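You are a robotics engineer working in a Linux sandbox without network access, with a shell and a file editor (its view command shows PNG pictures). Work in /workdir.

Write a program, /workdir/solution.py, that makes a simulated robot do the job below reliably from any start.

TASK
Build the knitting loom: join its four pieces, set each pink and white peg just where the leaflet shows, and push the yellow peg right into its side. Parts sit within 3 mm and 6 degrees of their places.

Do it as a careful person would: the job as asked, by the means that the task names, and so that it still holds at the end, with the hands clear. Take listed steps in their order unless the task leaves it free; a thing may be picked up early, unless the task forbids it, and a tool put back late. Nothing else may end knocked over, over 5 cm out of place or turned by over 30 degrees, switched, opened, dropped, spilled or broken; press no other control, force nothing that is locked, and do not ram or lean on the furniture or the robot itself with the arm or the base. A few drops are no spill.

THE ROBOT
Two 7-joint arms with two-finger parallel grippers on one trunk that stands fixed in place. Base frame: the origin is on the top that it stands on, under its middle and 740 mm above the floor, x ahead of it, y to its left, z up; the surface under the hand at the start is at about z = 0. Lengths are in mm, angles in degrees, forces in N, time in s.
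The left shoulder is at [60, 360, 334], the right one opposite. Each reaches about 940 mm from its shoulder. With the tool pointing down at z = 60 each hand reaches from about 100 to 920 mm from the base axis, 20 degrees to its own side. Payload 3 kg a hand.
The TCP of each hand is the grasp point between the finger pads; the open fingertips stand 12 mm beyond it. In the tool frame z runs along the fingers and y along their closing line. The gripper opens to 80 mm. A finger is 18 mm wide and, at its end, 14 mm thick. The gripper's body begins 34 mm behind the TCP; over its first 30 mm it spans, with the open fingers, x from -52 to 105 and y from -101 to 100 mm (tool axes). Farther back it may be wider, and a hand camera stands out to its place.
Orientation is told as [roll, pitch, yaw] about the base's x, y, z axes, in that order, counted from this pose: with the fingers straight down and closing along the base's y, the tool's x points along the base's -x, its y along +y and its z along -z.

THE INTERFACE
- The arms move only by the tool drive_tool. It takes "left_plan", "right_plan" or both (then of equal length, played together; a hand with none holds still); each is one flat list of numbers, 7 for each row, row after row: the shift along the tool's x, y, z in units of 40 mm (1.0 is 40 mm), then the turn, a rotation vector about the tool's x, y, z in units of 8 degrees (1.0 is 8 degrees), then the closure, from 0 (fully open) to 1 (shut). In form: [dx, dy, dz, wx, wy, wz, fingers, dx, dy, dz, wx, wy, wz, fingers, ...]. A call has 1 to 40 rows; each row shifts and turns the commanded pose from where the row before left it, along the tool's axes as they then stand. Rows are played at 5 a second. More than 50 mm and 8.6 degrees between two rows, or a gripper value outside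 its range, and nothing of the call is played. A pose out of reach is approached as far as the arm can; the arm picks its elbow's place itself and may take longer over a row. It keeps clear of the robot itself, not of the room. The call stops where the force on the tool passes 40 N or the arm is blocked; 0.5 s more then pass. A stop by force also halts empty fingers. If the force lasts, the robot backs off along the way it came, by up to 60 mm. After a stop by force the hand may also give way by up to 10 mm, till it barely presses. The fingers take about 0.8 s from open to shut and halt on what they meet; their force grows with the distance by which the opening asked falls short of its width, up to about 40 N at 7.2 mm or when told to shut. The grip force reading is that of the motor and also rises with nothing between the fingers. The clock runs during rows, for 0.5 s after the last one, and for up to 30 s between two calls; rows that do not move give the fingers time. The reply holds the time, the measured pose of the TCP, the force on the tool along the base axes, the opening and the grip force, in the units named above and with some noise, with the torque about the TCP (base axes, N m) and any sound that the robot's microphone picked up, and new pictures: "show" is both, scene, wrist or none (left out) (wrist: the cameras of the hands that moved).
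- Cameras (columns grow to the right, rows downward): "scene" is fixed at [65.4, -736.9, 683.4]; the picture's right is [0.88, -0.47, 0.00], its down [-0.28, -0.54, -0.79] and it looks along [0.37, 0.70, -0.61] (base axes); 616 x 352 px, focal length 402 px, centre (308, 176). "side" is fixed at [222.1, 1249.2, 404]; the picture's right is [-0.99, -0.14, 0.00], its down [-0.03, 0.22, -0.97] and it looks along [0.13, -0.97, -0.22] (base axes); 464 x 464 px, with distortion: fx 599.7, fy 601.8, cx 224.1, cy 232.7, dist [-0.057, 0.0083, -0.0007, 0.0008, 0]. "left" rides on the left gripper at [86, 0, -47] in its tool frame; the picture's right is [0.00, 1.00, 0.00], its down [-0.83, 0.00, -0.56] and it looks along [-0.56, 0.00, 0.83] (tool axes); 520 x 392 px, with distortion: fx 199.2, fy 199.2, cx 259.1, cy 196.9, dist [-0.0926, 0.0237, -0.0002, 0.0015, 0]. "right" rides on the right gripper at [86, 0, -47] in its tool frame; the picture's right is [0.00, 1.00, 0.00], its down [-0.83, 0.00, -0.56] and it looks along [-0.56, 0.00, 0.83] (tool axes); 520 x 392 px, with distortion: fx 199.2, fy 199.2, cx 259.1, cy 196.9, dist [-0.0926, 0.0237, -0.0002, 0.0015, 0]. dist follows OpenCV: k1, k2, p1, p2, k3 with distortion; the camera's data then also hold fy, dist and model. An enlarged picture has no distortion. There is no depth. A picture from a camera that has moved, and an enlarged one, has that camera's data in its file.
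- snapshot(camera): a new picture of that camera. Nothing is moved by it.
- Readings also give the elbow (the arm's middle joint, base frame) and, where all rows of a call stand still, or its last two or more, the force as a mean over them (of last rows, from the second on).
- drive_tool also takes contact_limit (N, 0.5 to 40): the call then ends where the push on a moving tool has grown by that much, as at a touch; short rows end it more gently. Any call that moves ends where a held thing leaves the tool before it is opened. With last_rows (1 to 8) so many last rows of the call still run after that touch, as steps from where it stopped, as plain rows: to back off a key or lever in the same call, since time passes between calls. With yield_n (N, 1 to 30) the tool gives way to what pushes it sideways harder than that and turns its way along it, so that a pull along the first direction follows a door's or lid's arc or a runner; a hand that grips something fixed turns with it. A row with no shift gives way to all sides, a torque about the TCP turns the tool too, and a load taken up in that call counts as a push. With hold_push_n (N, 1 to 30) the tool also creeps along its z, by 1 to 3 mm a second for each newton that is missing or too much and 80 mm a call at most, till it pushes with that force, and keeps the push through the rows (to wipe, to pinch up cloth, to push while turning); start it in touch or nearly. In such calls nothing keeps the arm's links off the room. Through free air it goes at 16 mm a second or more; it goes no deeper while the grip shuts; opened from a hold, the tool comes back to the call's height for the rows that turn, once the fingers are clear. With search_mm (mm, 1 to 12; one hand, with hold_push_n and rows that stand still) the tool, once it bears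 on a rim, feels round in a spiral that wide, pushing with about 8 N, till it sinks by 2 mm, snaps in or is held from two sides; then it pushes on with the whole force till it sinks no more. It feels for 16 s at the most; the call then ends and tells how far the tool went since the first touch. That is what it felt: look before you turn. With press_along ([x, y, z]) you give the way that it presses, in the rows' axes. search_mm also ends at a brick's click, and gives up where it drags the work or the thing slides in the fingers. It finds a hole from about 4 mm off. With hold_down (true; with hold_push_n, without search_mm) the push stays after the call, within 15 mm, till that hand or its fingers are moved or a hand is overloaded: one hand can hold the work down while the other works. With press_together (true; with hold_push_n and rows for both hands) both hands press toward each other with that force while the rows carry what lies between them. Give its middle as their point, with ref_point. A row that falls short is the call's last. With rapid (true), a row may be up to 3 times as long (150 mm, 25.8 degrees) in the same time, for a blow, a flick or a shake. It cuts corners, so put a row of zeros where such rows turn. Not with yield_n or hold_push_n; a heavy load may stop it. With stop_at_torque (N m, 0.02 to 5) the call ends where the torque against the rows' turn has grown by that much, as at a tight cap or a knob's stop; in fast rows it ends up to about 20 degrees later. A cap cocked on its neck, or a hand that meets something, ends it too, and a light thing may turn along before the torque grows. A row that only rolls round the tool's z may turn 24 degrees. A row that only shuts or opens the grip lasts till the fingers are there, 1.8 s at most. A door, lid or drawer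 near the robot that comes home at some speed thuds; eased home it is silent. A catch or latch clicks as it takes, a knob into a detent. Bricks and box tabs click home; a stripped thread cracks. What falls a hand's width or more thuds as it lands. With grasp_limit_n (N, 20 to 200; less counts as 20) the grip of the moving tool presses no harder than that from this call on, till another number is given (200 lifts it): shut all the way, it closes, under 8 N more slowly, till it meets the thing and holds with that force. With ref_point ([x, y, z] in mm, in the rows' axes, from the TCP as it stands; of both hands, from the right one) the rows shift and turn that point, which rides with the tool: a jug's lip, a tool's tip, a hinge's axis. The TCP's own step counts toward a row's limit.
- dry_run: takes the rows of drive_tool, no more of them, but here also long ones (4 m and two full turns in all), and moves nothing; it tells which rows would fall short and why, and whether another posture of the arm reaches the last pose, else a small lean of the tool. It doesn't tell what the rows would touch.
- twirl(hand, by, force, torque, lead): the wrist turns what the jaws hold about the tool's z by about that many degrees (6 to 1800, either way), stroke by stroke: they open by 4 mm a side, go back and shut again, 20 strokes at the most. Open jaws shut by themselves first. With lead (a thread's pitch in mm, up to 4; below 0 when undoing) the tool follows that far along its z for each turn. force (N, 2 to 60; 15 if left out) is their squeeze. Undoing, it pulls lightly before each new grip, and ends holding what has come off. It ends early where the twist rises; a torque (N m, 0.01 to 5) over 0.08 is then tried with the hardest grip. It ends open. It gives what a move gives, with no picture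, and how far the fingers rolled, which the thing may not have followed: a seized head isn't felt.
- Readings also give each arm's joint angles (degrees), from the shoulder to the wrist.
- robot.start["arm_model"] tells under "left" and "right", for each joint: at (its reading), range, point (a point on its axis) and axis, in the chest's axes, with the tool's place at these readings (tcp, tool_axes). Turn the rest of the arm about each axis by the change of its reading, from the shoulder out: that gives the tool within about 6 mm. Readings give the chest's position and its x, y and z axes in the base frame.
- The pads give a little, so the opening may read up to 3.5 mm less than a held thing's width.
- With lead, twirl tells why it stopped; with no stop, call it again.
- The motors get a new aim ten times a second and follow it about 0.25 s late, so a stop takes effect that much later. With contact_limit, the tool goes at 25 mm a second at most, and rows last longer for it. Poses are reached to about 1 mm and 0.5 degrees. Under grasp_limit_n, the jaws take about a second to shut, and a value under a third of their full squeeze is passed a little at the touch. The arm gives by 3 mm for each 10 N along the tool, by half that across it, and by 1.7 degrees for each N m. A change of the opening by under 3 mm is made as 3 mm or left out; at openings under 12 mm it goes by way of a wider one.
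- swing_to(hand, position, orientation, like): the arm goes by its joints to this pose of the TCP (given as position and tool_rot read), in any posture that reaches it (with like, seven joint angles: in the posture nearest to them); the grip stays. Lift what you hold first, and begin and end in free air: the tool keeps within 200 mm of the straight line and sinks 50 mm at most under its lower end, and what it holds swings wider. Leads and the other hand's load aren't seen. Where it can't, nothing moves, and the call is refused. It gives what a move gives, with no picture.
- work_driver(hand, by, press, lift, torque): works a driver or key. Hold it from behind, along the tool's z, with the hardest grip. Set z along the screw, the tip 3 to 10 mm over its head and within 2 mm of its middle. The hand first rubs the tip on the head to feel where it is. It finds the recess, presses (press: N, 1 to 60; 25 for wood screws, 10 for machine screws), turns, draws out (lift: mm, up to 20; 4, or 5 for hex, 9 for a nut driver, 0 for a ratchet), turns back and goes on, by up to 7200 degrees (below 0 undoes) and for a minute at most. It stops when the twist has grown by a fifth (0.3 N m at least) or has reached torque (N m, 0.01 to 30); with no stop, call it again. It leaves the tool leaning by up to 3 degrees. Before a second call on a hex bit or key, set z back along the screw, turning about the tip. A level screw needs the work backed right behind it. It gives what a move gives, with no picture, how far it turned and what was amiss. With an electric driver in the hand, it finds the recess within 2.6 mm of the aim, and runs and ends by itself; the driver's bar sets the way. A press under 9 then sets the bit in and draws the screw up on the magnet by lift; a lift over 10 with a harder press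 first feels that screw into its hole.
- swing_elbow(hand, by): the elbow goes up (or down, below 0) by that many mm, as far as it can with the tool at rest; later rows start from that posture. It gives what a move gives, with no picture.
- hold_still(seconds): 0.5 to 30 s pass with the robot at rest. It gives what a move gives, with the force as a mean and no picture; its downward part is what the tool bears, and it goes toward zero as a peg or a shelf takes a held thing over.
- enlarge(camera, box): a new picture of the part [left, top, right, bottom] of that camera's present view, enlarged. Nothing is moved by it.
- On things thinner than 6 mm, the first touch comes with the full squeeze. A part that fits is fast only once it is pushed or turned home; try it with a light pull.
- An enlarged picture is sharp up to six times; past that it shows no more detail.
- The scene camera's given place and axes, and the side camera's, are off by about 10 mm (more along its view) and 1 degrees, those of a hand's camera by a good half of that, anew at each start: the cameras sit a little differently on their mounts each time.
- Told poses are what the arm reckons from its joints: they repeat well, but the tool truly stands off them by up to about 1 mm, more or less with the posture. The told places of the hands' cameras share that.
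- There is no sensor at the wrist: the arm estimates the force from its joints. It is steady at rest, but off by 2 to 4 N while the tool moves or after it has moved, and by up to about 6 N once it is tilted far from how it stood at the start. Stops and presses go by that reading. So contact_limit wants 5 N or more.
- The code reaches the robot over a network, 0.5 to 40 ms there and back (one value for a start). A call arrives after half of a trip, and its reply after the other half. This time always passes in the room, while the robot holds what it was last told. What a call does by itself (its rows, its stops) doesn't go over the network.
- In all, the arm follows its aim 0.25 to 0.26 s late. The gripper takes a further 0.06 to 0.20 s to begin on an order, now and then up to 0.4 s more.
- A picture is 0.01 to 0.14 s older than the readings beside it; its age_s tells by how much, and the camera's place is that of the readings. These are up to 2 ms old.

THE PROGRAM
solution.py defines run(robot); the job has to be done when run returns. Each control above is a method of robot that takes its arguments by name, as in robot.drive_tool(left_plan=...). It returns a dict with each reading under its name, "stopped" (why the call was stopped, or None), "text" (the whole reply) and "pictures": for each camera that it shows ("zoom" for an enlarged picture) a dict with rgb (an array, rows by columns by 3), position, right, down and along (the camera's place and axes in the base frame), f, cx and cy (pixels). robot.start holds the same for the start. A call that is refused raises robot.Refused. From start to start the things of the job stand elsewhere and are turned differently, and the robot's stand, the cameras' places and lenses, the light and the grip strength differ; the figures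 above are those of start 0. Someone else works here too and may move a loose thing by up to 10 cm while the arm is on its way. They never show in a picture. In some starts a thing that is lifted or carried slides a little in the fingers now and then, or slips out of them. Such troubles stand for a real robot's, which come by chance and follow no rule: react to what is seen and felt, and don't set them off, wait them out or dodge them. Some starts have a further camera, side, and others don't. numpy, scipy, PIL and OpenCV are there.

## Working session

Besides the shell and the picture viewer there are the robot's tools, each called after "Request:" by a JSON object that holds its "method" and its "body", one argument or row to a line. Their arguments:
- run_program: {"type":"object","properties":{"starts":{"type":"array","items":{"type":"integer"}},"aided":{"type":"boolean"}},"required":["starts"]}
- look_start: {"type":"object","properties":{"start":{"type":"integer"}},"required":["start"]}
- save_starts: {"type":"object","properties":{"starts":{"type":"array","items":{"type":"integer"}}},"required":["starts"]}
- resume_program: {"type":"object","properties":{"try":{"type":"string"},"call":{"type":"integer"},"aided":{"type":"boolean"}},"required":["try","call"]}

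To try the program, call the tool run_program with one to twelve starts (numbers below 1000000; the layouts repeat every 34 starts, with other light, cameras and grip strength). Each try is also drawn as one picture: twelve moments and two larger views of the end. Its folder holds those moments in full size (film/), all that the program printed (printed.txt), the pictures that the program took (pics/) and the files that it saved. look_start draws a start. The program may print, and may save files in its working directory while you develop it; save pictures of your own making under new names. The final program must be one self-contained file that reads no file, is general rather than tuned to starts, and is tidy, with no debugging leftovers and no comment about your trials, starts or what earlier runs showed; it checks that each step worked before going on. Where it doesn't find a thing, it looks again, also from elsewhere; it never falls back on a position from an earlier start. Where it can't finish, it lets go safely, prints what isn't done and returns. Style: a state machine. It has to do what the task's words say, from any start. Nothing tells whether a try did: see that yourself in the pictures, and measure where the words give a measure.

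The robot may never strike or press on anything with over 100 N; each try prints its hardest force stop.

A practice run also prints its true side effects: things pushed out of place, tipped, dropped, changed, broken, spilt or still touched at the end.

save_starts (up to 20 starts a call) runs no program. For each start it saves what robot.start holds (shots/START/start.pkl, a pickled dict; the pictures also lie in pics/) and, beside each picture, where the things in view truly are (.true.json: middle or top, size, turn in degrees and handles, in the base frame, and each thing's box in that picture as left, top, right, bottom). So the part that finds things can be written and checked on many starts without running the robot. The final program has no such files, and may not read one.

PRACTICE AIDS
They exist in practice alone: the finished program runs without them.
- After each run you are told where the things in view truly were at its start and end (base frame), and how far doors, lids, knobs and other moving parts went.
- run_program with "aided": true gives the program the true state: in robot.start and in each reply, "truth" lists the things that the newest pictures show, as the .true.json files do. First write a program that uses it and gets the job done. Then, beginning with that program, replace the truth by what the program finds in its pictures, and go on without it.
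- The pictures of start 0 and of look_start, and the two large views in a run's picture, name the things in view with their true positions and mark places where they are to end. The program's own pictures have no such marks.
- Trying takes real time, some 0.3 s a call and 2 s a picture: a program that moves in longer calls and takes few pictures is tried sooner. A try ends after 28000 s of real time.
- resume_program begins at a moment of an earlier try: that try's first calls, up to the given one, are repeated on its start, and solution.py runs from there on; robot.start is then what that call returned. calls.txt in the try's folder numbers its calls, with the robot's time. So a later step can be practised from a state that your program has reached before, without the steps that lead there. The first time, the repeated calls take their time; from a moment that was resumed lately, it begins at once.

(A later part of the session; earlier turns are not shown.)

```bash
cd /workdir && cat src/40_arms.py src/50_world.py src/55_loom.py
```

```text
# ---------------------------------------------------------------- moving the arms

class Trouble(Exception):
    """A step did not go as it should."""


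class Rig:
    """The robot's controls, its latest readings and its two arms."""

    def __init__(self, robot):
        self.robot = robot
        self.readings = dict(robot.start)
        self.arms = [Arm(self, "right", -1), Arm(self, "left", 1)]

    def call(self, control, **arguments):
        try:
            reply = getattr(self.robot, control)(**arguments)
        except self.robot.Refused as refusal:
            raise Trouble(f"{control} was refused: {refusal}") from None
        if control != "dry_run":
            self.readings.update(reply)
        return reply


class Arm:
    """One arm with its hand and camera.

    A stance is a tool pose told from the arm's base: bearing, radius, height, yaw from the bearing, pitch, roll.
    The drift takes a pose as the latest picture has it to the same pose as the arm's readings have it.
    """
    SHOULDER_HEIGHT = 334.0
    PARKING, FAR_PARKING = -45, -100
    TILES = ([30, 0, 270, 181], [250, 0, 490, 181], [30, 160, 270, 341], [250, 160, 490, 341])

    def __init__(self, rig, name, side):
        self.rig = rig
        self.name = name
        self.side = side
        self.base = np.add(rig.readings["arm_model"][name]["point"][0], rig.readings["chest position"]) * [1, 1, 0]
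        self.lens = {key: rig.readings["pictures"][name].get(key) for key in ("f", "cx", "cy", "dist")}
        self.camera = Camera()
        self.closure = 0.0
        self.drift = np.eye(4)
        self.parked = None

    def reading(self, name):
        return np.array(self.rig.readings[f"{self.name}_{name}"], float)

    @property
    def pose(self):
        roll, pitch, yaw = self.reading("tool_rot")
        return frame(*self.reading("position"), yaw, pitch, roll) @ FINGERS_DOWN

    @property
    def width(self):
        return float(self.reading("gripper_width"))

    @property
    def force(self):
        return self.reading("wrist_force")

    @property
    def other(self):
        return next(arm for arm in self.rig.arms if arm is not self)

    def stance(self, pose):
        offset = pose[:3, 3] - self.base
        turn = (pose @ FINGERS_DOWN)[:3, :3]
        yaw = wrap(yaw_of(turn) - heading(offset) + 45 * self.side) - 45 * self.side
        return np.array([heading(offset), norm(offset[:2]), offset[2], yaw,
                         -math.degrees(math.asin(turn[2, 0])), heading(turn[2, :0:-1])])

    def pose_at(self, stance):
        bearing, radius, z, yaw, pitch, roll = stance
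        place = carry(frame(*self.base, bearing), [radius, 0, z])
        return frame(*place, bearing + yaw, pitch, roll) @ FINGERS_DOWN

    def wrist(self, pose):
        """Where the forearm ends for a tool pose if the elbow is up, with x pointing away from the arm's base."""
        plane = frame(yaw=heading(pose[:3, 3] - self.base))
        outward = carry(plane, [-pose[2, 2], 0, plane[:3, 0] @ pose[:3, 2]])
        return shifted(plane, pose[:3, 3] - 207 * pose[:3, 2] - 88 * outward / norm(outward))

    def spare_reach(self, pose):
        """How far the pose is from the limits of the elbow, in mm, and of the wrist's roll, in degrees."""
        span, yaw = norm(self.wrist(pose)[:3, 3] - self.base - [0, 0, self.SHOULDER_HEIGHT]), self.stance(pose)[3]
        return min(span - 216, 700 - span, 105 - self.side * yaw, 195 + self.side * yaw)

    def balls(self, with_hand):
        """Balls that cover the base and the upper arm, and perhaps the rest of the arm."""
        joints = [self.base, self.base + [0, 0, self.SHOULDER_HEIGHT], self.reading("elbow")]
        if with_hand:
            joints += list(carry(self.pose, [[0, 0, -260], [0, 0, -60]]))
        return np.array([[*(self.base - [85, 0, 0]), 108]]
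                        + [[*point, 85] for a, b in zip(joints, joints[1:]) for point in np.linspace(a, b, 7)])

    def rows(self, poses, step=40.0, turn=8.0):
        """Rows along straight lines from the present pose through the poses; None stands for a row of rest."""
        here, rows = self.pose, []
        for pose in poses:
            six = np.zeros(6) if pose is None else untwist(inv(here) @ pose)
            count = max(1, math.ceil(norm(six[:3]) / step), math.ceil(norm(six[3:]) / turn))
            shift, spin = six[:3] / count, six[3:] / count
            for _ in range(count):
                rows.append([*(shift / 40), *(spin / 8), self.closure])
                shift = shift @ twist([0, 0, 0, *spin])[:3, :3]
            here = here if pose is None else pose
        return rows

    def play(self, rows, **options):
        """Plays rows; tells why they were stopped, or None."""
        self.parked = None
        for first in range(0, len(rows), 40):
            plan = {f"{self.name}_plan": [float(value) for row in rows[first:first + 40] for value in row]}
            stopped = self.rig.call("drive_tool", **plan, **options)["stopped"]
            if stopped:
                return stopped
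        return None

    def try_move(self, *poses, step=40.0, turn=8.0, **options):
        return self.play(self.rows(poses, step, turn), **options)

    def move(self, *poses, **options):
        """Moves through the poses and makes sure that the hand arrives."""
        stopped = self.try_move(*poses, **options)
        miss = untwist(inv(self.pose) @ next(pose for pose in poses[::-1] if pose is not None))
        if stopped or norm(miss[:3]) > 8 or norm(miss[3:]) > 4:
            raise Trouble(f"the {self.name} hand did not arrive: {stopped or 'out of reach'}")

    def can_follow(self, poses):
        """Whether the robot says that the hand can go through these poses from where it is."""
        poses = [pose for pose in poses if pose is not None]
        rows = self.rows([poses[k] for k in np.unique(np.linspace(0, len(poses) - 1, 40).round().astype(int))],
                         math.inf, math.inf)
        if np.linalg.norm(np.array(rows)[:, 3:6], axis=1).sum() * 8 > 715:
            return False
        reply = self.rig.call("dry_run", **{f"{self.name}_plan": [float(value) for row in rows for value in row]})
        return not any("fall short" in key for key in reply)

    def grip(self, width):
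        """Sends the fingers to an opening; a jolt halts them, and they are then sent on."""
        self.closure = 1 - width / OPEN
        if self.try_move(None):
            self.try_move(None)

    def feel_round(self, direction):
        """Presses in a direction and feels round in a small spiral until the held thing sinks in."""
        self.try_move(None, hold_push_n=9, search_mm=3, press_along=(direction @ self.pose[:3, :3]).tolist())

    def perch(self, bearing):
        """Swings the camera high over the table, into a relaxed posture; the bearing counts toward the middle."""
        yaw = -self.side * bearing
        tool = self.pose_at([yaw, 320, 470, 0, 25, 0]) @ frame(*-MOUNT[:3, 3])
        stopped = self.rig.call("swing_to", hand=self.name, position=tool[:3, 3].tolist(), orientation=[0, 25, yaw],
                                like=[bearing, 0, 0, 110, 0, 100, 0])["stopped"]
        if stopped:
            raise Trouble(f"the {self.name} arm was stopped: {stopped}")
        self.parked = bearing if bearing in (self.PARKING, self.FAR_PARKING) else None

    def picture(self, box):
        reply = self.rig.call("enlarge", camera=self.name, box=[float(edge) for edge in box])
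        view = View(reply["pictures"]["zoom"], self.camera, self.pose, self.width,
                    np.vstack([self.balls(False), self.other.balls(True)]))
        self.drift = self.pose @ inv(view.tool)
        return view

    def tiles(self):
        return [self.picture(box) for box in self.TILES]

    def look(self, points):
        """An enlarged picture that shows these points as far as the camera does."""
        seen = carry(inv(self.pose @ self.camera.mount @ self.camera.error), points)
        rays = np.clip(seen[:, :2] / np.maximum(seen[:, 2:], 10), -1.5, 1.5)
        squares = (rays ** 2).sum(1, keepdims=True)
        k1, k2 = (0, 0) if self.lens["dist"] is None else self.lens["dist"][:2]
        pixels = [self.lens["cx"], self.lens["cy"]] + self.lens["f"] * rays * (1 + k1 * squares + k2 * squares ** 2)
        size = np.array([520.0, 392.0])
        low, high = np.clip(pixels.min(0) - 6, 0, size), np.clip(pixels.max(0) + 6, 0, size)
        half = size / 2 * np.clip(((high - low) / size).max(), 1 / 6, 0.95)
        middle = np.clip((low + high) / 2, half, size - half)
        return self.picture(np.r_[middle - half, middle + half])
# ---------------------------------------------------------------- keeping clear

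WRIST_BOX = ((-55, 55), (-55, 55), (-300, -150))
FOREARM_BOX = ((-50, 50), (-55, 130), (-50, 50))
TRUNK_BALLS = np.array([[0, 0, z, 52] for z in (0, 25, 50)] + [[45, y, 95, 30] for y in (-12, 12)]
                       + [[30 - z / 5, 0, z, 45] for z in range(100, 701, 30)], float)
COLUMN_BALLS = np.array([[-85, 0, 0, 108], [60, 0, 334, 98]] + [[0, 0, z, 98] for z in range(0, 361, 30)], float)
FLOOR = np.mgrid[60:640:15, -930:660:15].reshape(2, -1).T.astype(float)


def lowest_points(pose, boxes):
    boxes = np.asarray(boxes, float)
    return carry(pose, boxes.mean(2))[:, 2] - np.ptp(boxes, axis=2) @ np.abs(pose[2, :3]) / 2


class Room:
    """The obstacles at one moment, and the questions that a plan asks about them."""
    CELL = 4.0
    CORNER = np.array([-200.0, -1200.0])

    def __init__(self, clutter, things, arms):
        self.wall, self.table = clutter.wall, clutter.outline
        self.large = np.vstack([TRUNK_BALLS] + [COLUMN_BALLS + [*arm.base, 0] for arm in arms])
        self.small = np.vstack([clutter.balls] + [thing.balls() for thing in things])
        self.tree = cKDTree(self.small[:, :3])
        self.spaces = {}

    def gap(self, pose, boxes, limit):
        """The least distance, up to the limit, from boxes at this pose to an obstacle."""
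        boxes = np.asarray(boxes, float)
        middles, sizes = carry(pose, boxes.mean(2)), np.ptp(boxes, axis=2)
        spans = np.linalg.norm(sizes, axis=1) / 2 + limit + 8
        near = set().union(*self.tree.query_ball_point(middles, spans, return_sorted=False))
        balls = np.vstack([self.large, self.small[list(near)]])
        to_balls = box_distance(carry(inv(pose), balls[:, :3]), boxes) - balls[:, 3:]
        to_wall = self.wall[2] - middles[:, :2] @ self.wall[:2] - sizes @ np.abs(self.wall[:2] @ pose[:2, :3]) / 2
        return min(limit, to_balls.min(), to_wall.min() - 10)

    def hand_gap(self, pose, width, limit):
        boxes = hand_boxes(width) + [WRIST_BOX]
        lowest = lowest_points(pose, boxes)
        return -1.0 if lowest[:6].min() < 0.5 or lowest[6:].min() < 6 else self.gap(pose, boxes, limit)

    def sight_gap(self, point, eye):
        """How closely the line of sight to a point passes an obstacle."""
        line = point + np.outer(np.arange(20, 90, 6), (eye - point) / norm(eye - point))
        distances, nearest = self.tree.query(line)
        return (distances - self.small[nearest, 3]).min()

    def free_space(self, places, above=-1.0):
        """For places on the table, the distance to its edge or to an obstacle that rises above a height."""
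        if above not in self.spaces:
            self.spaces[above] = self._map_space(above)
        space = self.spaces[above]
        cells = np.clip(np.int32(np.round((places - self.CORNER) / self.CELL)), 0, np.array(space.shape[::-1]) - 1)
        return space[cells[..., 1], cells[..., 0]]

    def _map_space(self, above):
        free = np.zeros((550, 275), np.uint8)
        cv2.fillPoly(free, [np.int32((self.table - self.CORNER) / self.CELL)], 1)
        if above > 0:
            free[:, :int((self.wall[2] - self.CORNER[0]) / self.CELL)] = 1
        balls = np.vstack([self.large, self.small])
        balls = balls[balls[:, 2] + balls[:, 3] > above]
        for column, row, radius in np.unique(np.int32(np.round(np.c_[balls[:, :2] - self.CORNER, balls[:, 3]]
                                                               / self.CELL)), axis=0).tolist():
            cv2.circle(free, (column, row), radius, 0, -1)
        return cv2.distanceTransform(free, cv2.DIST_L2, 5) * self.CELL

    def route(self, arm, start, goal, width, load=None):
        """Poses that lead up, round the arm's base and down to the goal; None if there is no clear way.

        A load is a shape and its pose in the hand.  Everything passes above the height of a peg.
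        """
        def hang(pose):
            lowest = lowest_points(pose, hand_boxes(width)).min()
            return pose[2, 3] - (min(lowest, carry(pose @ load[1], load[0].bounds)[:, 2].min()) if load else lowest)

        def clear(pose):
            return (self.hand_gap(pose, width, 16) >= 16
                    and (load is None or self.gap(pose @ load[1], [load[0].box], 12) >= 12))

        first, last = arm.stance(start), arm.stance(goal)
        least = max(hang(start), hang(goal))
        for height, radius in itertools.product((least + 85, least + 160, 300), (None, 420, 340)):
            high = [np.r_[stance[:2], max(stance[2], height), stance[3:]] for stance in (first, last)]
            corners = high if radius is None else [high[0], *(np.r_[s[0], radius, s[2:]] for s in high), high[1]]
            way = [arm.pose_at(corners[0])]
            for a, b in zip(corners, corners[1:]):
                span = np.abs(b - a) * [math.radians(max(a[1], b[1])) / 110, 1 / 110, 1 / 110, 1 / 24, 1 / 24, 1 / 24]
                count = math.ceil(max(span.max(), abs(b[0] - a[0] + b[3] - a[3]) / 24, 1e-3))
                way += [arm.pose_at(stance) for stance in np.linspace(a, b, count + 1)[1:]]
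            if all(arm.spare_reach(pose) > -3 for pose in way[1:]) and all(clear(pose) for pose in way[1:-1]):
                return [way[0], None, *way[1:], None, goal]
        return None
# ---------------------------------------------------------------- the loom

# The loom's frame is in its middle, on the table, with the purple bar at -y and its side hole facing -y.
# As on the leaflet, the pegs alternate all the way round, with a white one in the middle of the purple bar.
PIECES = {"purple bar": frame(y=-50), "right bend": frame(57.5), "left bend": frame(-57.5, yaw=180),
          "teal bar": frame(y=50)}
BENDS = {"right bend": -1, "left bend": 1}
HOLES = ([("purple bar", k) for k in range(3)] + [("right bend", k) for k in range(4)]
         + [("teal bar", k) for k in (2, 1, 0)] + [("left bend", k) for k in range(4)])
PEG_SEATS = {f"{('pink', 'white')[number % 2]} peg {number // 2 + 1}": hole for number, hole in enumerate(HOLES)}
YELLOW = "yellow peg"
KINDS = {"purple bar": (BAR, "purple"), "right bend": (BEND, "teal"), "left bend": (BEND, "teal"),
         "teal bar": (BAR, "teal"), **{seat: (PEG, seat.split()[0]) for seat in [*PEG_SEATS, YELLOW]}}
STEPS = [["purple bar"], list(BENDS), ["teal bar"], *([seat for seat in PEG_SEATS if seat.startswith(colour)]
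                                                      for colour in ("pink", "white")), [YELLOW]]
SEATED = 2.5
NEARLY_SEATED = 9.0


def open_socket(bend, seat):
    """The middle of the socket of a seated bend that takes the teal bar."""
    return carry(bend.pose, [5, -50 * BENDS[seat], 0])


@dataclass
class Berth:
    """A place for a thing.  The thing goes in along its own -z, by `depth`, at the mouths given in its frame."""
    seat: str
    hosts: list
    offset: np.ndarray
    depth: float = 0.0
    mouths: tuple = ((0, 0, 0),)

    @property
    def pose(self):
        if len(self.hosts) == 2:
            right, left = map(open_socket, self.hosts, BENDS)
            span = right - left
            slope = math.degrees(math.asin(span[2] / norm(span)))
            return frame(*(right + left) / 2, heading(span), -slope) @ self.offset
        return self.hosts[0].pose @ self.offset if self.hosts else self.offset

    def turned(self, turn):
        return replace(self, offset=self.offset @ turn)


class Loom:
    """The site and the things that sit in their seats so far."""

    def __init__(self, site=None):
        self.site = site
        self.parts = {}

    @property
    def pieces(self):
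        return [self.parts[seat] for seat in PIECES if seat in self.parts]

    @property
    def pegs(self):
        return [self.parts[seat] for seat in PEG_SEATS if seat in self.parts]

    def berth(self, seat):
        """The berth of a seat, or None while the pieces that form it are missing."""
        if seat == "purple bar":
            return Berth(seat, [], self.site @ PIECES[seat])
        needs = list(BENDS) if seat == "teal bar" else [PEG_SEATS[seat][0] if seat in PEG_SEATS else "purple bar"]
        if any(piece not in self.parts for piece in needs):
            return None
        hosts = [self.parts[piece] for piece in needs]
        if seat == "teal bar":
            return Berth(seat, hosts, np.eye(4), HEIGHT, ((62, 0, 0), (-62, 0, 0)))
        if seat in BENDS:
            return Berth(seat, hosts, inv(PIECES["purple bar"]) @ PIECES[seat], HEIGHT, ((5, 50 * BENDS[seat], 0),))
        if seat == YELLOW:
            return Berth(seat, hosts, SIDE_HOLE @ frame(z=-PEG_TIP), PEG_TIP)
        return Berth(seat, hosts, hosts[0].shape.peg_seats[PEG_SEATS[seat][1]], PEG_TIP)

    def misfit(self, seat, thing):
        """How far, in mm, a thing is from its seat."""
        berth = self.berth(seat)
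        if thing.shape is PEG:
            axis = np.outer([PEG_TIP, 35], [0, 0, 1])
            misses = carry(inv(berth.pose) @ thing.pose, axis) - axis
            return max(misses[:, 2].max(), np.linalg.norm(misses, axis=1).max() / 1.5)
        return min(np.linalg.norm(thing.bounds - carry(berth.pose @ turn, thing.shape.bounds), axis=1).max()
                   for turn in symmetries(thing))

    def engaged(self, berth, thing):
        """Whether a thing has entered a berth, however far."""
        return bool(berth.hosts) and self.misfit(berth.seat, thing) < NEARLY_SEATED

    def open_seats(self, thing):
        return [seat for seat, kind in KINDS.items() if kind == (thing.shape, thing.colour) and seat not in self.parts]

    def take(self, seat, thing):
        """Records a thing as seated; the teal bar's frame is turned to agree with the loom's."""
        if seat == "teal bar" and thing.pose[:3, 0] @ self.berth(seat).pose[:3, 0] < 0:
            thing.pose = thing.pose @ frame(yaw=180)
        self.parts[seat] = thing

    def settle(self):
        """Lets the site and the seated pegs follow the pieces."""
        if self.parts:
            self.site = levelled(self.parts["purple bar"].pose) @ inv(PIECES["purple bar"])
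        for seat in set(self.parts) - set(PIECES):
            self.parts[seat].pose = self.berth(seat).pose

    def square_up(self):
        """Once the ring is closed its pieces can only lie as drawn: puts them so, about their common middle."""
        if len(self.pieces) == len(PIECES):
            places = np.array([piece.pose[:3, 3] for piece in self.pieces])
            drawn = np.array([offset[:3, 3] for offset in PIECES.values()])
            yaw = heading([(drawn * places).sum(), np.cross(drawn, places)[:, 2].sum()])
            for seat, offset in PIECES.items():
                self.parts[seat].pose = frame(*places.mean(0)[:2], 0, yaw) @ offset
            self.settle()

    @classmethod
    def recognised(cls, things, purple):
        """The loom formed by a purple bar and whatever else sits at or near its seat."""
        loom = cls()
        loom.parts["purple bar"] = purple
        for seat in list(KINDS)[1:]:
            for thing in of_kind(things, *KINDS[seat]) if loom.berth(seat) else []:
                if seat not in loom.parts and loom.misfit(seat, thing) < NEARLY_SEATED:
                    loom.take(seat, thing)
        loom.settle()
        return loom

    @classmethod
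    def finished(cls, site):
        """How the loom would stand at a site."""
        loom = cls(site)
        for seat, kind in KINDS.items():
            loom.parts[seat] = Thing(*kind, loom.berth(seat).pose)
        return loom


def symmetries(thing):
    """The turns that leave a thing looking the same."""
    if thing.shape is PEG and thing.upright:
        return [frame(yaw=yaw) for yaw in range(0, 360, 15)]
    return [frame(), frame(yaw=180)] if (thing.shape, thing.colour) == (BAR, "teal") else [frame()]
```

```bash
cd /workdir && cat src/60_planning.py
```

```text
# ---------------------------------------------------------------- planning

@dataclass(eq=False)
class Grasp:
    """The tool's pose in a thing's frame; `joints` are the dovetail seats that its camera sees well.

    With a skew the fingers come down turned about the vertical, and swing the thing square as they shut.
    With a roll they come down turned about a peg's axis.  With no opening they come down beside the thing, to shove it.
    """
    pose: np.ndarray
    opening: float
    cost: float
    joints: tuple = ()
    skew: float = 0.0
    roll: float = 0.0

    def on(self, pose):
        """The tool's pose for taking a thing that has this pose."""
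        tool = pose @ frame(yaw=self.roll) @ self.pose
        return shifted(frame(yaw=self.skew) @ shifted(tool, -tool[:3, 3]), tool[:3, 3])


def tip_depth(lean):
    """How far the lowest edge of a leaning fingertip is below the TCP."""
    return 12 * math.cos(math.radians(lean)) + 9 * abs(math.sin(math.radians(lean)))


def roomy(shape, grasps):
    """Those grasps with which the hand's body stays clear of the thing that it holds."""
    return [grasp for grasp in grasps
            if box_distance(carry(inv(grasp.pose), shape.balls[:, :3]), BODY_BOXES).min() > 3]


def with_skews(shape, grasps):
    """The grasps, followed by their skewed forms, which square a thing up less well far from its middle."""
    return grasps + [Grasp(grasp.pose, grasp.opening + 0.65 * abs(skew),
                           grasp.cost + 2 + abs(skew) / 15 + 3 * (norm(grasp.pose[:3, 3] - shape.middle) > 25), (), skew)
                     for grasp in grasps for skew in (-45, -28, -14, 14, 28, 45)]


LEANS = {0: 0.0, 15: 1.2, -15: 2.0, 30: 2.5, -28: 4.0, 40: 4.0, 47: 5.0}
BAR_GRASPS = with_skews(BAR, roomy(BAR, [
    Grasp(tool_frame(x, 0, 2.5 + tip_depth(lean), yaw, lean), 46, cost + abs(x) / 25,
          ("teal bar",) * (lean in (0, 15) and -20 < x * math.cos(math.radians(yaw)) <= 0))
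    for lean, cost in LEANS.items() for x in (0, -19, 19, -45, 45) for yaw in (0, 180)]))
BEND_GRASPS = roomy(BEND, [
    Grasp(frame(yaw=side * along) @ tool_frame(49.5, 0, 2.5 + tip_depth(lean), -side * 90, lean), 46,
          cost + abs(along - 30) / 60, (seat,) * (lean in (0, 15) and 15 <= along <= 60))
    for lean, cost in LEANS.items() for seat, side in BENDS.items() for along in range(-75, 76, 15)])
UPRIGHT_GRASPS = [Grasp(tool_frame(0, 0, height, 0, lean), 24, cost + more)
                  for height, more in ((34, 0), (41, 3)) for lean, cost in {**LEANS, 55: 6.0}.items()]
LYING_GRASPS = with_skews(PEG, [
    Grasp(inv(lying_pose(frame())) @ tool_frame(x, 0, 1.5 + tip_depth(lean), yaw, lean), 22, cost + more)
    for lean, cost in {0: 0.0, 15: 0.3, -15: 0.6, 30: 0.6, -28: 2.0, 48: 1.0}.items()
    for x, more in ((-6, 2), (0, 0), (10 if lean == 48 else 5, 0), (13, 3)) for yaw in (0, 180)])
CRADLE_GRASPS = [Grasp(frame(z=along, pitch=-90) @ tool_frame(0, 0, tip_depth(lean) - 5.1, yaw, lean), 26,
                       cost + abs(roll) / 4 + abs(lean) / 12, roll=roll)
                 for lean in (0, 26, -26, 42) for roll in (0, -8, 8) for yaw, along, cost in ((0, 29.6, 1), (180, 28, 0))]
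ENDWAYS_GRASPS = [Grasp(inv(lying_pose(frame())) @ tool_frame(0, 0, 1.2 + tip_depth(0), yaw), 66, 5.0)
                  for yaw in (90, -90)]


def grasps_for(thing):
    if thing.shape is not PEG:
        return BAR_GRASPS if thing.shape is BAR else BEND_GRASPS
    if thing.upright:
        return UPRIGHT_GRASPS
    return CRADLE_GRASPS + ENDWAYS_GRASPS if thing.colour == "yellow" else LYING_GRASPS


def suits(grasp, berth):
    """Whether a thing can be put into a berth with this grasp, the camera being high enough to see a hole."""
    if berth.depth == HEIGHT:
        return berth.seat in grasp.joints
    tool = berth.pose @ grasp.pose
    steep = tool[2, 2] < (-0.95 if berth.seat == YELLOW else -0.55)
    return steep and not grasp.skew and (not berth.hosts or tool[2, 0] > -0.35)


@dataclass(eq=False)
class Task:
    """A thing goes from its origin, which is its pose turned by one of its symmetries, into a berth."""
    thing: Thing
    origin: np.ndarray
    berth: Berth
    arm: Arm
    grasp: Grasp
    cost: float

    @property
    def pick(self):
        return self.grasp.on(self.origin)

    @property
    def over_pick(self):
        return raised(self.pick, 72)

    def over_berth(self, held):
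        """The tool's pose from which the berth is looked at first."""
        tool = self.berth.pose @ frame(z=self.berth.depth + 9) @ inv(held)
        return raised(tool, 40 if self.berth.seat == YELLOW else 0 if self.thing.shape is PEG else 15)


def rate(room, arm, tool, opening, sight):
    """The cost of having the hand at a pose, where it has to see a point; infinite if it can't be there."""
    spare = min(arm.spare_reach(tool), arm.spare_reach(raised(tool, max(0.0, 125 - tool[2, 3]))))
    gap = room.hand_gap(tool, opening, 14) if spare > 0 else 0
    forearm_gap = room.gap(arm.wrist(tool), [FOREARM_BOX], 40) if gap > 1.2 else -math.inf
    if forearm_gap < -15:
        return math.inf
    return (5 * ramp(gap, 8, 1) ** 2 + 0.5 * ramp(gap, 14, 4) + 6 * ramp(forearm_gap, 40, -15) + 2 * ramp(spare, 25, 0)
            + abs(arm.stance(tool)[3] + 30 * arm.side) / 400
            + ramp(room.sight_gap(sight, carry(raised(tool, 25), MOUNT[:3, 3])), 8, 1))


def cheapest(costs, room, pose):
    """Of some arms and grasps, each with a cost, the best for a thing at this pose: the whole cost and the pair."""
    best = math.inf, None
    for (arm, grasp), own in sorted(costs.items(), key=lambda item: item[1]):
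        if own < best[0] - 0.7:
            total = own + rate(room, arm, pose @ grasp.pose, grasp.opening, raised(pose, 22)[:3, 3])
            best = (total, (arm, grasp)) if total < best[0] else best
    return best


def racked(thing):
    return thing.shape is PEG and thing.upright and thing.pose[2, 3] > 5


def postures(thing):
    """The poses in which a thing may be put down on the table, with its middle over the origin."""
    if thing.shape is not PEG:
        return [frame(*-thing.shape.middle[:2])]
    return [frame()] * (thing.colour != "yellow") + [lying_pose(frame())] * (not thing.upright)


class Planner:
    """Chooses arms, grasps and places for the things as they stand now."""

    def __init__(self, arms, clutter, things):
        self.arms = arms
        self.clutter = clutter
        self.things = things

    def room(self, without=(), extra=()):
        """The room without some things; the yellow peg's cradle leaves space for the fingers."""
        cradled = any(thing.colour == "yellow" for thing in without)
        things = [thing for thing in self.things if thing not in without and not (cradled and thing.shape is CRADLE)]
        return Room(self.clutter, things + list(extra), self.arms)

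    def holds(self, thing, room=None):
        """For each arm and grasp that can take the thing: the cost, and the thing's pose turned to suit it."""
        room = room or self.room([thing])
        poses = [thing.pose @ turn for turn in symmetries(thing)] if thing.shape is PEG else [thing.pose]
        holds = {}
        for grasp, arm in itertools.product(grasps_for(thing), self.arms):
            if grasp.skew and any(cost < 5 and not other.skew for (_, other), (cost, _) in holds.items()):
                break
            costs = [rate(room, arm, grasp.on(pose), grasp.opening, raised(pose, 22)[:3, 3]) for pose in poses]
            swung = grasp.on(thing.pose) @ inv(grasp.pose)
            if min(costs) < math.inf and not (grasp.skew and room.gap(swung, [thing.shape.box], 5) < 5):
                holds[arm, grasp] = grasp.cost + min(costs), poses[np.argmin(costs)]
        return holds

    def late_holds(self, peg, model):
        """The holds on a loose peg that will be left when the racks are empty and a finished loom stands."""
        movable = [thing for thing in self.things if thing.shape not in (RACK, CRADLE)]
        return self.holds(peg, self.room(movable, model.pieces + model.pegs))

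    def hemmed_in(self, thing, model):
        """Whether a lying peg has to be moved before the loom's pegs keep the hands from it."""
        near = thing.shape is PEG and not thing.upright and apart(thing.pose, model.site) < 260
        return near and not self.late_holds(thing, model)

    @staticmethod
    def settings(room, arm, grasp, berth):
        """The ways to put a thing into a berth with an arm and a grasp, as (cost, turned berth), the best first."""
        if not suits(grasp, berth):
            return []
        model = Thing(*KINDS.get(berth.seat, (PEG if berth.depth else BEND, "")), berth.pose)
        mouth = raised(berth.pose, 16)[:3, 3]
        ways = [(rate(room, arm, way.pose @ grasp.pose, grasp.opening, mouth), way)
                for way in map(berth.turned, symmetries(model))]
        return sorted((way for way in ways if way[0] < math.inf), key=lambda way: way[0])

    def tasks(self, things, berths):
        """Ways to bring one of the things straight into one of the berths: two for each arm and grasp."""
        room, ways = self.room(things if len(things) == 1 else ()), {}
        for thing in things:
            for hold, (cost, origin) in self.holds(thing).items():
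                if hold not in ways:
                    ways[hold] = sorted((way for berth in berths for way in self.settings(room, *hold, berth)[:2]),
                                        key=lambda way: way[0])
                yield from (Task(thing, origin, way, *hold, cost + more) for more, way in ways[hold][:2])

    def onward(self, thing, berths):
        """For the arms and grasps that can bring a thing to one of the berths, or stand it up, what that costs."""
        room = self.room([thing] + [other for other in self.things if {thing.shape, other.shape} <= {BAR, BEND}])
        costs = {}
        for arm, grasp in itertools.product(self.arms, grasps_for(thing)):
            ways = [cost for berth in berths for cost, _ in self.settings(room, arm, grasp, berth)[:1]]
            if len(postures(thing)) > 1 and suits(grasp, Berth("", [], frame())):
                ways.append(4.0)
            if ways:
                costs[arm, grasp] = grasp.cost + min(ways)
        return costs

    def detours(self, thing, berths, model):
        """Ways to put a thing on a free spot, clear of the finished loom, from where it can go on to a berth."""
        room, holds = self.room([thing], model.pieces + model.pegs * (thing.shape is PEG)), self.holds(thing)
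        for posture in postures(thing):
            first = {hold: cost for hold, (cost, _) in holds.items() if (posture @ hold[1].pose)[2, 2] < -0.55}
            second = self.onward(replace(thing, pose=posture), berths) if first else {}
            for spot, cost in self.free_spots(room, thing, first, second) if second else []:
                for yaw in range(0, 360, 30):
                    pose = frame(*spot, 0, yaw) @ posture
                    if room.gap(pose, [thing.shape.box], 15) >= 15 and not in_the_way(replace(thing, pose=pose), model):
                        (there, hold), (further, _) = cheapest(first, room, pose), cheapest(second, room, pose)
                        if there + further < math.inf:
                            yield Task(thing, holds[hold][1], Berth("", [], pose), *hold, cost + there + further)

    def shoves(self, bar):
        """Ways to push a bar, lengthwise or sideways, to where a hand can take it."""
        room, rest = self.room(), self.room([bar])
        for (turn, behind), length in itertools.product(((0, 92), (180, 92), (90, 40), (270, 40)), (50, 90)):
            way = bar.pose[:3, :3] @ frame(yaw=turn)[:3, 0]
            free = all(rest.gap(shifted(bar.pose, run * way), [BAR.box], 8) >= 8 for run in (length / 2, length))
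            holds = self.holds(replace(bar, pose=shifted(bar.pose, (length - 15) * way)), rest) if free else {}
            for arm, yaw, lean in itertools.product(self.arms if holds else (), range(0, 360, 30), (0, 15, -15, -28)):
                grasp = Grasp(frame(yaw=turn) @ tool_frame(-behind, 0, 2.5 + tip_depth(lean), yaw, lean), 0, LEANS[lean])
                cost = grasp.cost + bool(yaw % 90) + min(cost for cost, _ in holds.values())
                for run in (0, length / 2, length):
                    tool, sight = shifted(grasp.on(bar.pose), run * way), raised(bar.pose, 22)[:3, 3]
                    cost += rate(rest if run else room, arm, tool, 0, sight) / 3 if cost < math.inf else 0
                if cost < math.inf:
                    yield Task(bar, bar.pose, Berth("", [], shifted(bar.pose, length * way)), arm, grasp, cost)

    def resting_place(self, task):
        """Where to put down a thing that can't be set: where it came from, but a peg from a rack on the table."""
        room, hold = self.room([task.thing]), {(task.arm, task.grasp): 0.0}
        places = [(0.0 if not racked(replace(task.thing, pose=task.origin)) else 20.0, task.pick @ inv(task.grasp.pose))]
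        for spot, cost in self.free_spots(room, task.thing, hold) if places[0][0] else []:
            places += [(cost + cheapest(hold, room, pose)[0], pose)
                       for pose in (frame(*spot, 0, yaw) for yaw in range(0, 360, 30))]
        return min(places, key=lambda place: place[0])[1]

    @staticmethod
    def free_spots(room, thing, *legs):
        """A few roomy spots for a thing, each with a cost, that an arm of each leg of its way reaches with ease."""
        space = np.minimum(room.free_space(FLOOR), room.free_space(FLOOR, 40) - 30)
        strain = np.max([np.min([np.abs(np.linalg.norm(FLOOR - arm.base[:2], axis=1) - 500)
                                 for arm in {arm for arm, _ in leg}], axis=0) for leg in legs], axis=0)
        needed = 40 if thing.shape is PEG else 55
        costs = (3 * ramp(space, needed + 60, needed) + 3 * ramp(strain, 120, 300)
                 + np.linalg.norm(FLOOR - thing.place[:2], axis=1) / 600)
        costs[(space < needed) | (strain > 290)] = math.inf
        for _ in range(6):
            if costs.min() < math.inf:
                spot = FLOOR[costs.argmin()]
                yield spot, costs.min()
                costs[np.linalg.norm(FLOOR - spot, axis=1) < 80] = math.inf

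    def sites(self):
        """Places for the loom that are roomy and in reach, each with a rough cost: the best three for each turn."""
        model = Loom.finished(frame())
        ring = np.vstack([piece.bounds[::3] for piece in model.pieces] + [[(0, 65, 0), (0, -65, 0), (0, 0, 0)]])
        lane = [(x, y, 0) for x in (-5, 43) for y in (-90, -125)]
        holes = [model.parts[seat].pose[:3, 3] for seat in PEG_SEATS]
        spots = FLOOR[(np.abs(FLOOR[:, 1]) < 560) & (FLOOR[:, 0] > 130)]
        pieces = [thing for thing in self.things if thing.shape in (BAR, BEND)]
        teal = [cKDTree(piece.balls()[:, :2]) for piece in pieces if piece.colour == "teal"]
        fetchers = {frozenset(arm for arm, _ in self.holds(peg, self.room(pieces + [peg])))
                    for peg in self.things if peg.shape is PEG}
        room = self.room(pieces)
        for yaw in range(0, 360, 15):
            rings, rims, seats = (spots[:, None] + carry(frame(yaw=yaw), points)[:, :2]
                                  for points in (ring, [*ring, *lane], holes))
            low, middle, high = (room.free_space(rims, above).min(1) for above in (-1, 40, 75))
            costs = 3 * ramp(low, 70, 20) ** 2 + 2 * ramp(middle, 110, 30) ** 2 + 4 * ramp(high, 140, 50) ** 2
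            costs[(low < 20) | (high < 50)] = math.inf
            for piece in teal:
                costs += 1.5 * (piece.query(rings, distance_upper_bound=50)[0].min(1) < SITE_MARGIN + 5)
            radii = {arm: np.linalg.norm(seats - arm.base[:2], axis=2) for arm in self.arms}
            strain = {arm: 8 * ramp(radii[arm].max(1), 745, 785) + 4 * ramp(radii[arm].min(1), 320, 200)
                      for arm in self.arms}
            for arms in filter(None, fetchers):
                costs += np.min([strain[arm] for arm in arms], axis=0)
            for _ in range(3):
                if costs.min() < math.inf:
                    spot = spots[costs.argmin()]
                    yield costs.min(), frame(*spot, 0, yaw)
                    costs[np.linalg.norm(spots - spot, axis=1) < 45] = math.inf

    def choose_site(self):
        """The site at which all the seats can be served with the least trouble."""
        pieces = [thing for thing in self.things if thing.shape in (BAR, BEND)]
        yellow = of_kind(self.things, PEG, "yellow")
        holds, bare = {piece: self.holds(piece) for piece in pieces}, self.room(pieces)
        best = math.inf, None
        for cost, site in sorted(self.sites(), key=lambda item: item[0]):
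            if cost >= best[0] - 2:
                break
            loom = Loom.finished(site)
            full = self.room([thing for thing in self.things if thing.shape not in (RACK, CRADLE)], loom.pegs)
            holds.update({peg: self.late_holds(peg, loom) for peg in yellow})
            costs = {}
            for thing, seat in itertools.product(pieces + yellow, [*PIECES, YELLOW]):
                if (thing.shape, thing.colour) == KINDS[seat]:
                    free = thing.colour == "teal" and in_the_way(thing, loom)
                    detour = 0 if free else 5 if seat == YELLOW else 1.5
                    costs[thing, seat] = min(
                        [grasp.cost + way[0] + min(detour, holds[thing].get((arm, grasp), [math.inf])[0])
                         for arm in self.arms for grasp in grasps_for(thing)
                         for way in self.settings(full if seat == YELLOW else bare, arm, grasp, loom.berth(seat))[:1]],
                        default=math.inf)
            bends = of_kind(pieces, BEND, "teal")
            cost += 3 * sum(self.hemmed_in(thing, loom) for thing in self.things)
            cost += sum(value for (_, seat), value in costs.items() if seat not in BENDS)
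            cost += min(sum(costs[pair] for pair in zip(bends, seats)) for seats in itertools.permutations(BENDS))
            best = (cost, site) if cost < best[0] else best
        return best[1]


SITE_MARGIN = 32.0


def in_the_way(thing, loom):
    """Whether a loose thing lies where the pieces of this finished loom and the fingers that lay them will be."""
    ring = np.vstack([piece.balls()[:, :2] for piece in loom.pieces])
    return cKDTree(ring).query(thing.balls()[:, :2])[0].min() < (SITE_MARGIN / 2 if thing.shape is PEG else SITE_MARGIN)


def vantages(room, arms, point, bearing):
    """Arms and tool poses, the best first, that show a point slantwise from about this bearing."""
    found = []
    for arm, aside, turn, lean, away in itertools.product(arms, (0, -20, 20, -38, 38), (0, -30, 30, -60, 60),
                                                          (0, 20), (165, 120)):
        eye = point + carry(frame(yaw=bearing + aside), [away, 0, 185])
        tool = tool_frame(*eye, bearing + aside + 180 + turn, lean) @ frame(*-MOUNT[:3, 3])
        x, y, depth = carry(inv(tool @ MOUNT), point)
        if (abs(x) < 0.8 * depth and -0.65 * depth < y < 0.2 * depth and arm.spare_reach(tool) > 10
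                and room.hand_gap(tool, OPEN, 25) >= 25 and room.sight_gap(point, eye) > 5):
            found.append((2 * abs(aside) + abs(turn) + lean - away / 2, arm, tool))
    return sorted(found, key=lambda item: item[0])
```

```bash
cd /workdir && sed -n 1,330p src/70_job.py
```

```text
# ---------------------------------------------------------------- the job

class State(Enum):
    SURVEY = auto()
    CHOOSE = auto()
    FIND_SIDE_HOLE = auto()
    PLAN_SITE = auto()
    FETCH = auto()
    SHOVE = auto()
    CARRY = auto()
    AIM = auto()
    LAY = auto()
    ENTER = auto()
    SEAT = auto()
    RELEASE = auto()
    CHECK = auto()
    INSPECT = auto()
    RECOVER = auto()
    PARK = auto()
    END = auto()


SURVEY_BEARINGS = {"right": (-80, -45, -10, 25, 60), "left": (-45, -10, 25, 60)}
MOST_SETBACKS = 6
MOST_TASKS = 60
EASY = 6.0
TOUCH = 10.0
HOVER = 2.5
BITE = 8.5
SEARCH = ((0, 0), (0, 0), (0.9, 0), (-0.9, 0), (0, 0.9), (0, -0.9), (1.8, 0), (-1.8, 0))
FAIR, POOR = 0.55, 0.3
IN_HAND = (1.5, 0.7, 0.7, 0.7, 1.5, 0.7)
SLIPPED = (5, 1, 5, 1.5, 10, 1.5)
# What may have become of a held thing: how far it has sunk, the slack and the reach of its fit, and how unlikely it is.
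SLIPS = ((0, IN_HAND, 2, 0.0), (3, IN_HAND, 2, 0.1), (6, IN_HAND, 2, 0.1), (-3, IN_HAND, 2, 0.1), (0, SLIPPED, 9, 0.15))


class Job:
    """The state machine.  Each state has a method of its name, which returns the next state or raises Trouble."""

    def __init__(self, robot):
        self.rig = Rig(robot)
        self.things = []
        self.clutter = None
        self.loom = Loom()
        self.side_hole_sought = False
        self.task = None
        self.gripped = None
        self.held = None
        self.misses = 0
        self.surveys = 0
        self.history = []
        self.most_seated = 0
        self.setbacks = 0
        self.failures = Counter()

    def run(self):
        state = State.SURVEY
        while state is not State.END:
            try:
                state = getattr(self, state.name.lower())()
            except Trouble as trouble:
                print(f"{state.name}: {trouble}")
                self.setbacks += 1
                state = State.RECOVER if self.setbacks < MOST_SETBACKS + 3 else State.END
        missing = [seat for seat in KINDS if seat not in self.loom.parts]
        print("Not done: " + ", ".join(missing) if missing else "The loom is built.")

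    # -------- finding out

    def survey(self):
        """Maps the table with both cameras and works out how far the loom has got."""
        views = self.sweep((0, 12, -12)[self.surveys % 3])
        plan = Plan(views, WHOLE_TABLE if self.surveys else WORK_AREA)
        if self.clutter is None:
            calibrate_on_fingers(views)
            calibrate_on_things(views, find_flats(plan, 14))
        if len(self.loom.pieces) > 1:
            follow_loom(plan, list(self.loom.parts.values()))
        things = find_flats(plan, 5, self.things)
        for colour in ("pink", "white", "yellow"):
            things += find_pegs(plan, colour, things, self.things)
        things += ([cradle_under(peg) for peg in of_kind(things, PEG, "yellow") if on_cradle(peg)]
                   or of_kind(self.things, CRADLE, "wood"))
        self.recognise(things)
        self.things, self.clutter = things, Clutter(views, things)
        self.surveys += 1
        unseen = [kind for kind, count in STOCK.items() if len(of_kind(things, *kind)) < count]
        return State.SURVEY if unseen and self.surveys % 3 else State.CHOOSE

    def sweep(self, shift):
        """Pictures of the whole table, taken at bearings that are shifted by so much."""
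        self.clear_away(*self.rig.arms)
        views = []
        for arm in self.rig.arms:
            arm.grip(OPEN)
            for bearing in SURVEY_BEARINGS[arm.name]:
                arm.perch(bearing + shift)
                views += arm.tiles()
            arm.perch(arm.PARKING)
        return views

    def recognise(self, things):
        """Carries what is known over to newly found things: the purple bar's front, and seated pegs now hidden."""
        before, now = (of_kind(found, BAR, "purple") for found in (self.things, things))
        if before and now and before[0].pose[:3, 0] @ now[0].pose[:3, 0] < 0:
            now[0].pose = now[0].pose @ frame(yaw=180)
        stayed = before and now and np.abs(before[0].bounds - now[0].bounds).max() < 20
        loom = Loom.recognised(things, now[0]) if now else Loom()
        for seat in set(self.loom.parts) - set(loom.parts) - set(PIECES):
            if loom.berth(seat) and len(of_kind(things, *KINDS[seat])) < STOCK[KINDS[seat]]:
                things.append(Thing(*KINDS[seat], loom.berth(seat).pose))
                loom.take(seat, things[-1])
        self.loom = loom if len(loom.parts) > 1 or (stayed and self.loom.parts) else Loom()
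        self.side_hole_sought &= bool(stayed or self.loom.parts)

    def find_side_hole(self):
        """Looks at a long side of the purple bar, and turns the bar's frame if the hole is on the other."""
        bar = self.some(self.things, BAR, "purple")[0]
        room = self.planner.room()
        choices = []
        for turn in (frame(), frame(yaw=180)):
            hole = bar.pose @ turn @ SIDE_HOLE
            choices += [(cost + 60 * bool(arm.parked), arm, tool, turn)
                        for cost, arm, tool in vantages(room, self.rig.arms, hole[:3, 3], heading(hole[:3, 2]))[:4]]
        for _, arm, tool, turn in sorted(choices, key=lambda choice: choice[0]):
            if self.can_travel(arm, tool):
                self.travel(arm, tool)
                view = arm.look(bar.bounds)
                self.refit(bar, view, 6)
                if side_hole_contrast(view, bar.pose @ turn) < 0.08:
                    turn = turn @ frame(yaw=180)
                bar.pose = bar.pose @ turn
                if turn[0, 0] < 0:
                    self.loom = Loom()
                break
        self.side_hole_sought = True
        return State.CHOOSE

    # -------- deciding

    @property
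    def planner(self):
        return Planner(self.rig.arms, self.clutter, self.things)

    @staticmethod
    def some(things, shape, colour):
        found = of_kind(things, shape, colour)
        if not found:
            raise Trouble(f"no {Thing(shape, colour, frame()).name} is to be seen")
        return found

    def plan_site(self):
        self.loom.site = self.planner.choose_site()
        if self.loom.site is None:
            raise Trouble("there is no room for the loom")
        return State.CHOOSE

    def choose(self):
        """Picks the next task in the leaflet's order."""
        self.task = None
        open_seats = [[seat for seat in step if seat not in self.loom.parts] for step in STEPS]
        seats = next((seats for seats in open_seats if seats), None)
        if seats is None:
            return State.INSPECT
        if len(self.history) >= MOST_TASKS:
            return State.PARK
        if not self.side_hole_sought:
            return State.FIND_SIDE_HOLE
        if self.loom.site is None:
            return State.PLAN_SITE
        self.task = next(filter(self.can_do, self.options(seats)), None)
        if self.task is None:
            raise Trouble(f"found no way to set the {seats[0]}")
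        self.history.append(self.task)
        return State.FETCH

    def options(self, seats):
        """Tasks, the best first, that clear the site, or else bring a thing to one of these seats or nearer to it."""
        planner, model = self.planner, Loom.finished(self.loom.site)
        loose = [thing for thing in self.things
                 if thing.shape in (BAR, BEND, PEG) and thing not in self.loom.parts.values()]
        due = self.some(loose, *KINDS[seats[0]])
        berths = [self.loom.berth(seat) for seat in seats]
        for thing, berth in itertools.product(due, berths):
            if self.loom.engaged(berth, thing):
                yield from self.best(planner.tasks([thing], [berth]))
        for thing in loose:
            if due != [thing] and (seats[0] in PIECES and in_the_way(thing, model) or planner.hemmed_in(thing, model)):
                own = [model.berth(seat) for seat in self.loom.open_seats(thing)]
                yield from self.best(planner.detours(thing, own, model))
        direct = self.best(planner.tasks(due, berths))
        easy = [task for task in direct if self.reluctance(task) < EASY]
        yield from easy
        yield from self.best(direct[len(easy):] + [task for thing in due for task in planner.detours(thing, berths, model)])
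        if due[0].shape is BAR:
            yield from self.best(planner.shoves(due[0]))

    def best(self, tasks):
        """The most promising tasks; few of them take a thing with the same arm and grasp."""
        kept, alike = [], Counter()
        for task in sorted(tasks, key=self.reluctance):
            alike[task.thing, task.arm, task.grasp] += 1
            kept += [task] * (alike[task.thing, task.arm, task.grasp] <= 3)
        return kept[:36]

    def reluctance(self, task):
        """A task's cost, with what speaks against it now: pegs in a rack can wait, and detours shouldn't repeat."""
        repeats = sum(old.thing is task.thing and abs(old.berth.pose[2, 2] - task.berth.pose[2, 2]) < 0.5
                      for old in self.history)
        return (task.cost + racked(task.thing) + (3 + 4 * repeats) * (not task.berth.seat) + 0.5 * bool(task.arm.parked)
                + 2.5 * self.failures[task.arm, task.grasp, task.berth.seat])

    def can_do(self, task):
        """Whether there is a clear way to the thing and on to its berth, and the arm can follow it."""
        arm, held = task.arm, inv(task.grasp.pose)
        there = self.planner.room().route(arm, arm.pose, task.over_pick, task.grasp.opening)
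        onward = there and self.planner.room([task.thing]).route(arm, task.pick, task.over_berth(held),
                                                                 task.grasp.opening, (task.thing.shape, held))
        if not onward:
            return False
        self.make_room(arm, task.pick, task.berth.pose)
        if arm.can_follow([*there, task.pick, *onward, task.berth.pose @ task.grasp.pose]):
            return True
        if arm.parked:
            return False
        self.clear_away(arm)
        return self.can_do(task)

    # -------- moving a thing

    def fetch(self):
        """Goes to the thing, finds it anew from above and from close by, and grips it."""
        task, arm = self.task, self.task.arm
        arm.grip(task.grasp.opening)
        self.travel(arm, task.over_pick)
        task.thing.pose = task.origin
        view = arm.look(task.thing.bounds)
        if self.lies_reversed(task.thing, view):
            return State.CHOOSE
        task.origin = self.refit(task.thing, view, 6)
        arm.move(arm.drift @ raised(task.pick, 45))
        for height in (11, 0) if task.grasp in CRADLE_GRASPS else (0,):
            arm.move(arm.drift @ raised(task.pick, height), step=10, contact_limit=TOUCH)
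            task.origin = self.refit(task.thing, arm.look(task.thing.bounds), 3, least=POOR)
        if apart(arm.pose, arm.drift @ task.pick) > 0.7:
            arm.move(arm.drift @ task.pick, step=3)
        if not task.grasp.opening:
            return State.SHOVE
        arm.grip(0)
        self.held = inv(arm.pose) @ arm.drift @ task.pick @ inv(task.grasp.pose)
        self.held = self.gripped = shifted(self.held, [0, -(self.held @ task.grasp.pose)[1, 3], 0])
        self.check_grip()
        return State.SEAT if self.loom.engaged(task.berth, task.thing) else State.CARRY

    def shove(self):
        task, arm = self.task, self.task.arm
        arm.try_move(arm.drift @ task.berth.pose @ task.grasp.pose, step=4, contact_limit=TOUCH)
        arm.try_move(raised(arm.pose, 72), step=20)
        return State.SURVEY

    def carry(self):
        task = self.task
        self.travel(task.arm, task.over_berth(self.held), task.thing)
        self.misses = 0
        return State.AIM

    def aim(self):
        """Finds the thing in the hand and its berth in one wide picture."""
        task = self.task
        self.check_grip()
        view = self.wide_look()
        seen = self.locate_load(view)
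        if not task.berth.hosts:
            return State.LAY
        if not seen:
            raise Trouble(f"the {task.thing.name} is not seen in the hand")
        self.locate_loom(view, task.berth.hosts)
        return State.ENTER

    def lay(self):
        """Lowers the thing onto the table until it is there or is felt to touch."""
        task, arm = self.task, self.task.arm
        arm.move(self.tool_for(raised(task.berth.pose, 6)), step=10, contact_limit=TOUCH)
        arm.try_move(self.tool_for(raised(task.berth.pose, -0.3)), step=1.5, contact_limit=TOUCH)
        return State.RELEASE

    def enter(self):
        """Lines the thing up with its berth and feels it in; after a miss it aims a little beside the place."""
        task, arm, berth = self.task, self.task.arm, self.task.berth
        over = task.over_berth(self.held)
        arm.move(self.tool_for(berth.pose @ frame(z=berth.depth + 9)),
                 self.tool_for(berth.pose @ frame(z=berth.depth + HOVER + 1)), step=10, contact_limit=TOUCH)
        self.push(self.line_up(frame(*SEARCH[self.misses], berth.depth + HOVER)) - berth.depth + BITE)
        height = self.measure()[2, 3]
        if height > berth.depth - BITE / 2 and berth.seat in PEG_SEATS:
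            arm.feel_round(-berth.pose[:3, 2])
            height = self.measure()[2, 3]
        if height < berth.depth - BITE / 2:
            return State.SEAT
        arm.move(shifted(arm.pose, (berth.depth + 9 - height) * berth.pose[:3, 2]), arm.drift @ over, step=5)
        self.misses += 1
        if self.misses == len(SEARCH):
            raise Trouble(f"the {task.thing.name} did not go in")
        return State.AIM

    def seat(self):
        """Pushes the thing home; a bend is first turned about its joint, so that its open end will take the bar."""
        task = self.task
        for _ in range(4):
            error = self.measure()
            if task.berth.seat not in BENDS or abs(yaw_of(error)) < 0.2:
                break
            joint = task.thing.pose @ frame(*task.berth.mouths[0])
            self.nudge(joint @ frame(yaw=-yaw_of(error)) @ inv(joint) @ task.thing.pose)
        for _ in range(3):
            self.push(error[2, 3] + (2.5 if task.berth.seat == YELLOW else 1.2))
            error = self.measure()
            if error[2, 3] < 1.5:
                return State.RELEASE
        raise Trouble(f"the {task.thing.name} did not go home")

    def release(self):
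        self.let_go()
        return State.CHECK

    def check(self):
        """Looks whether the thing is where it should be; one that is only nearly seated will be gripped again."""
        task, berth = self.task, self.task.berth
        view = task.arm.look(np.vstack([task.thing.bounds] + [host.bounds for host in berth.hosts]))
```

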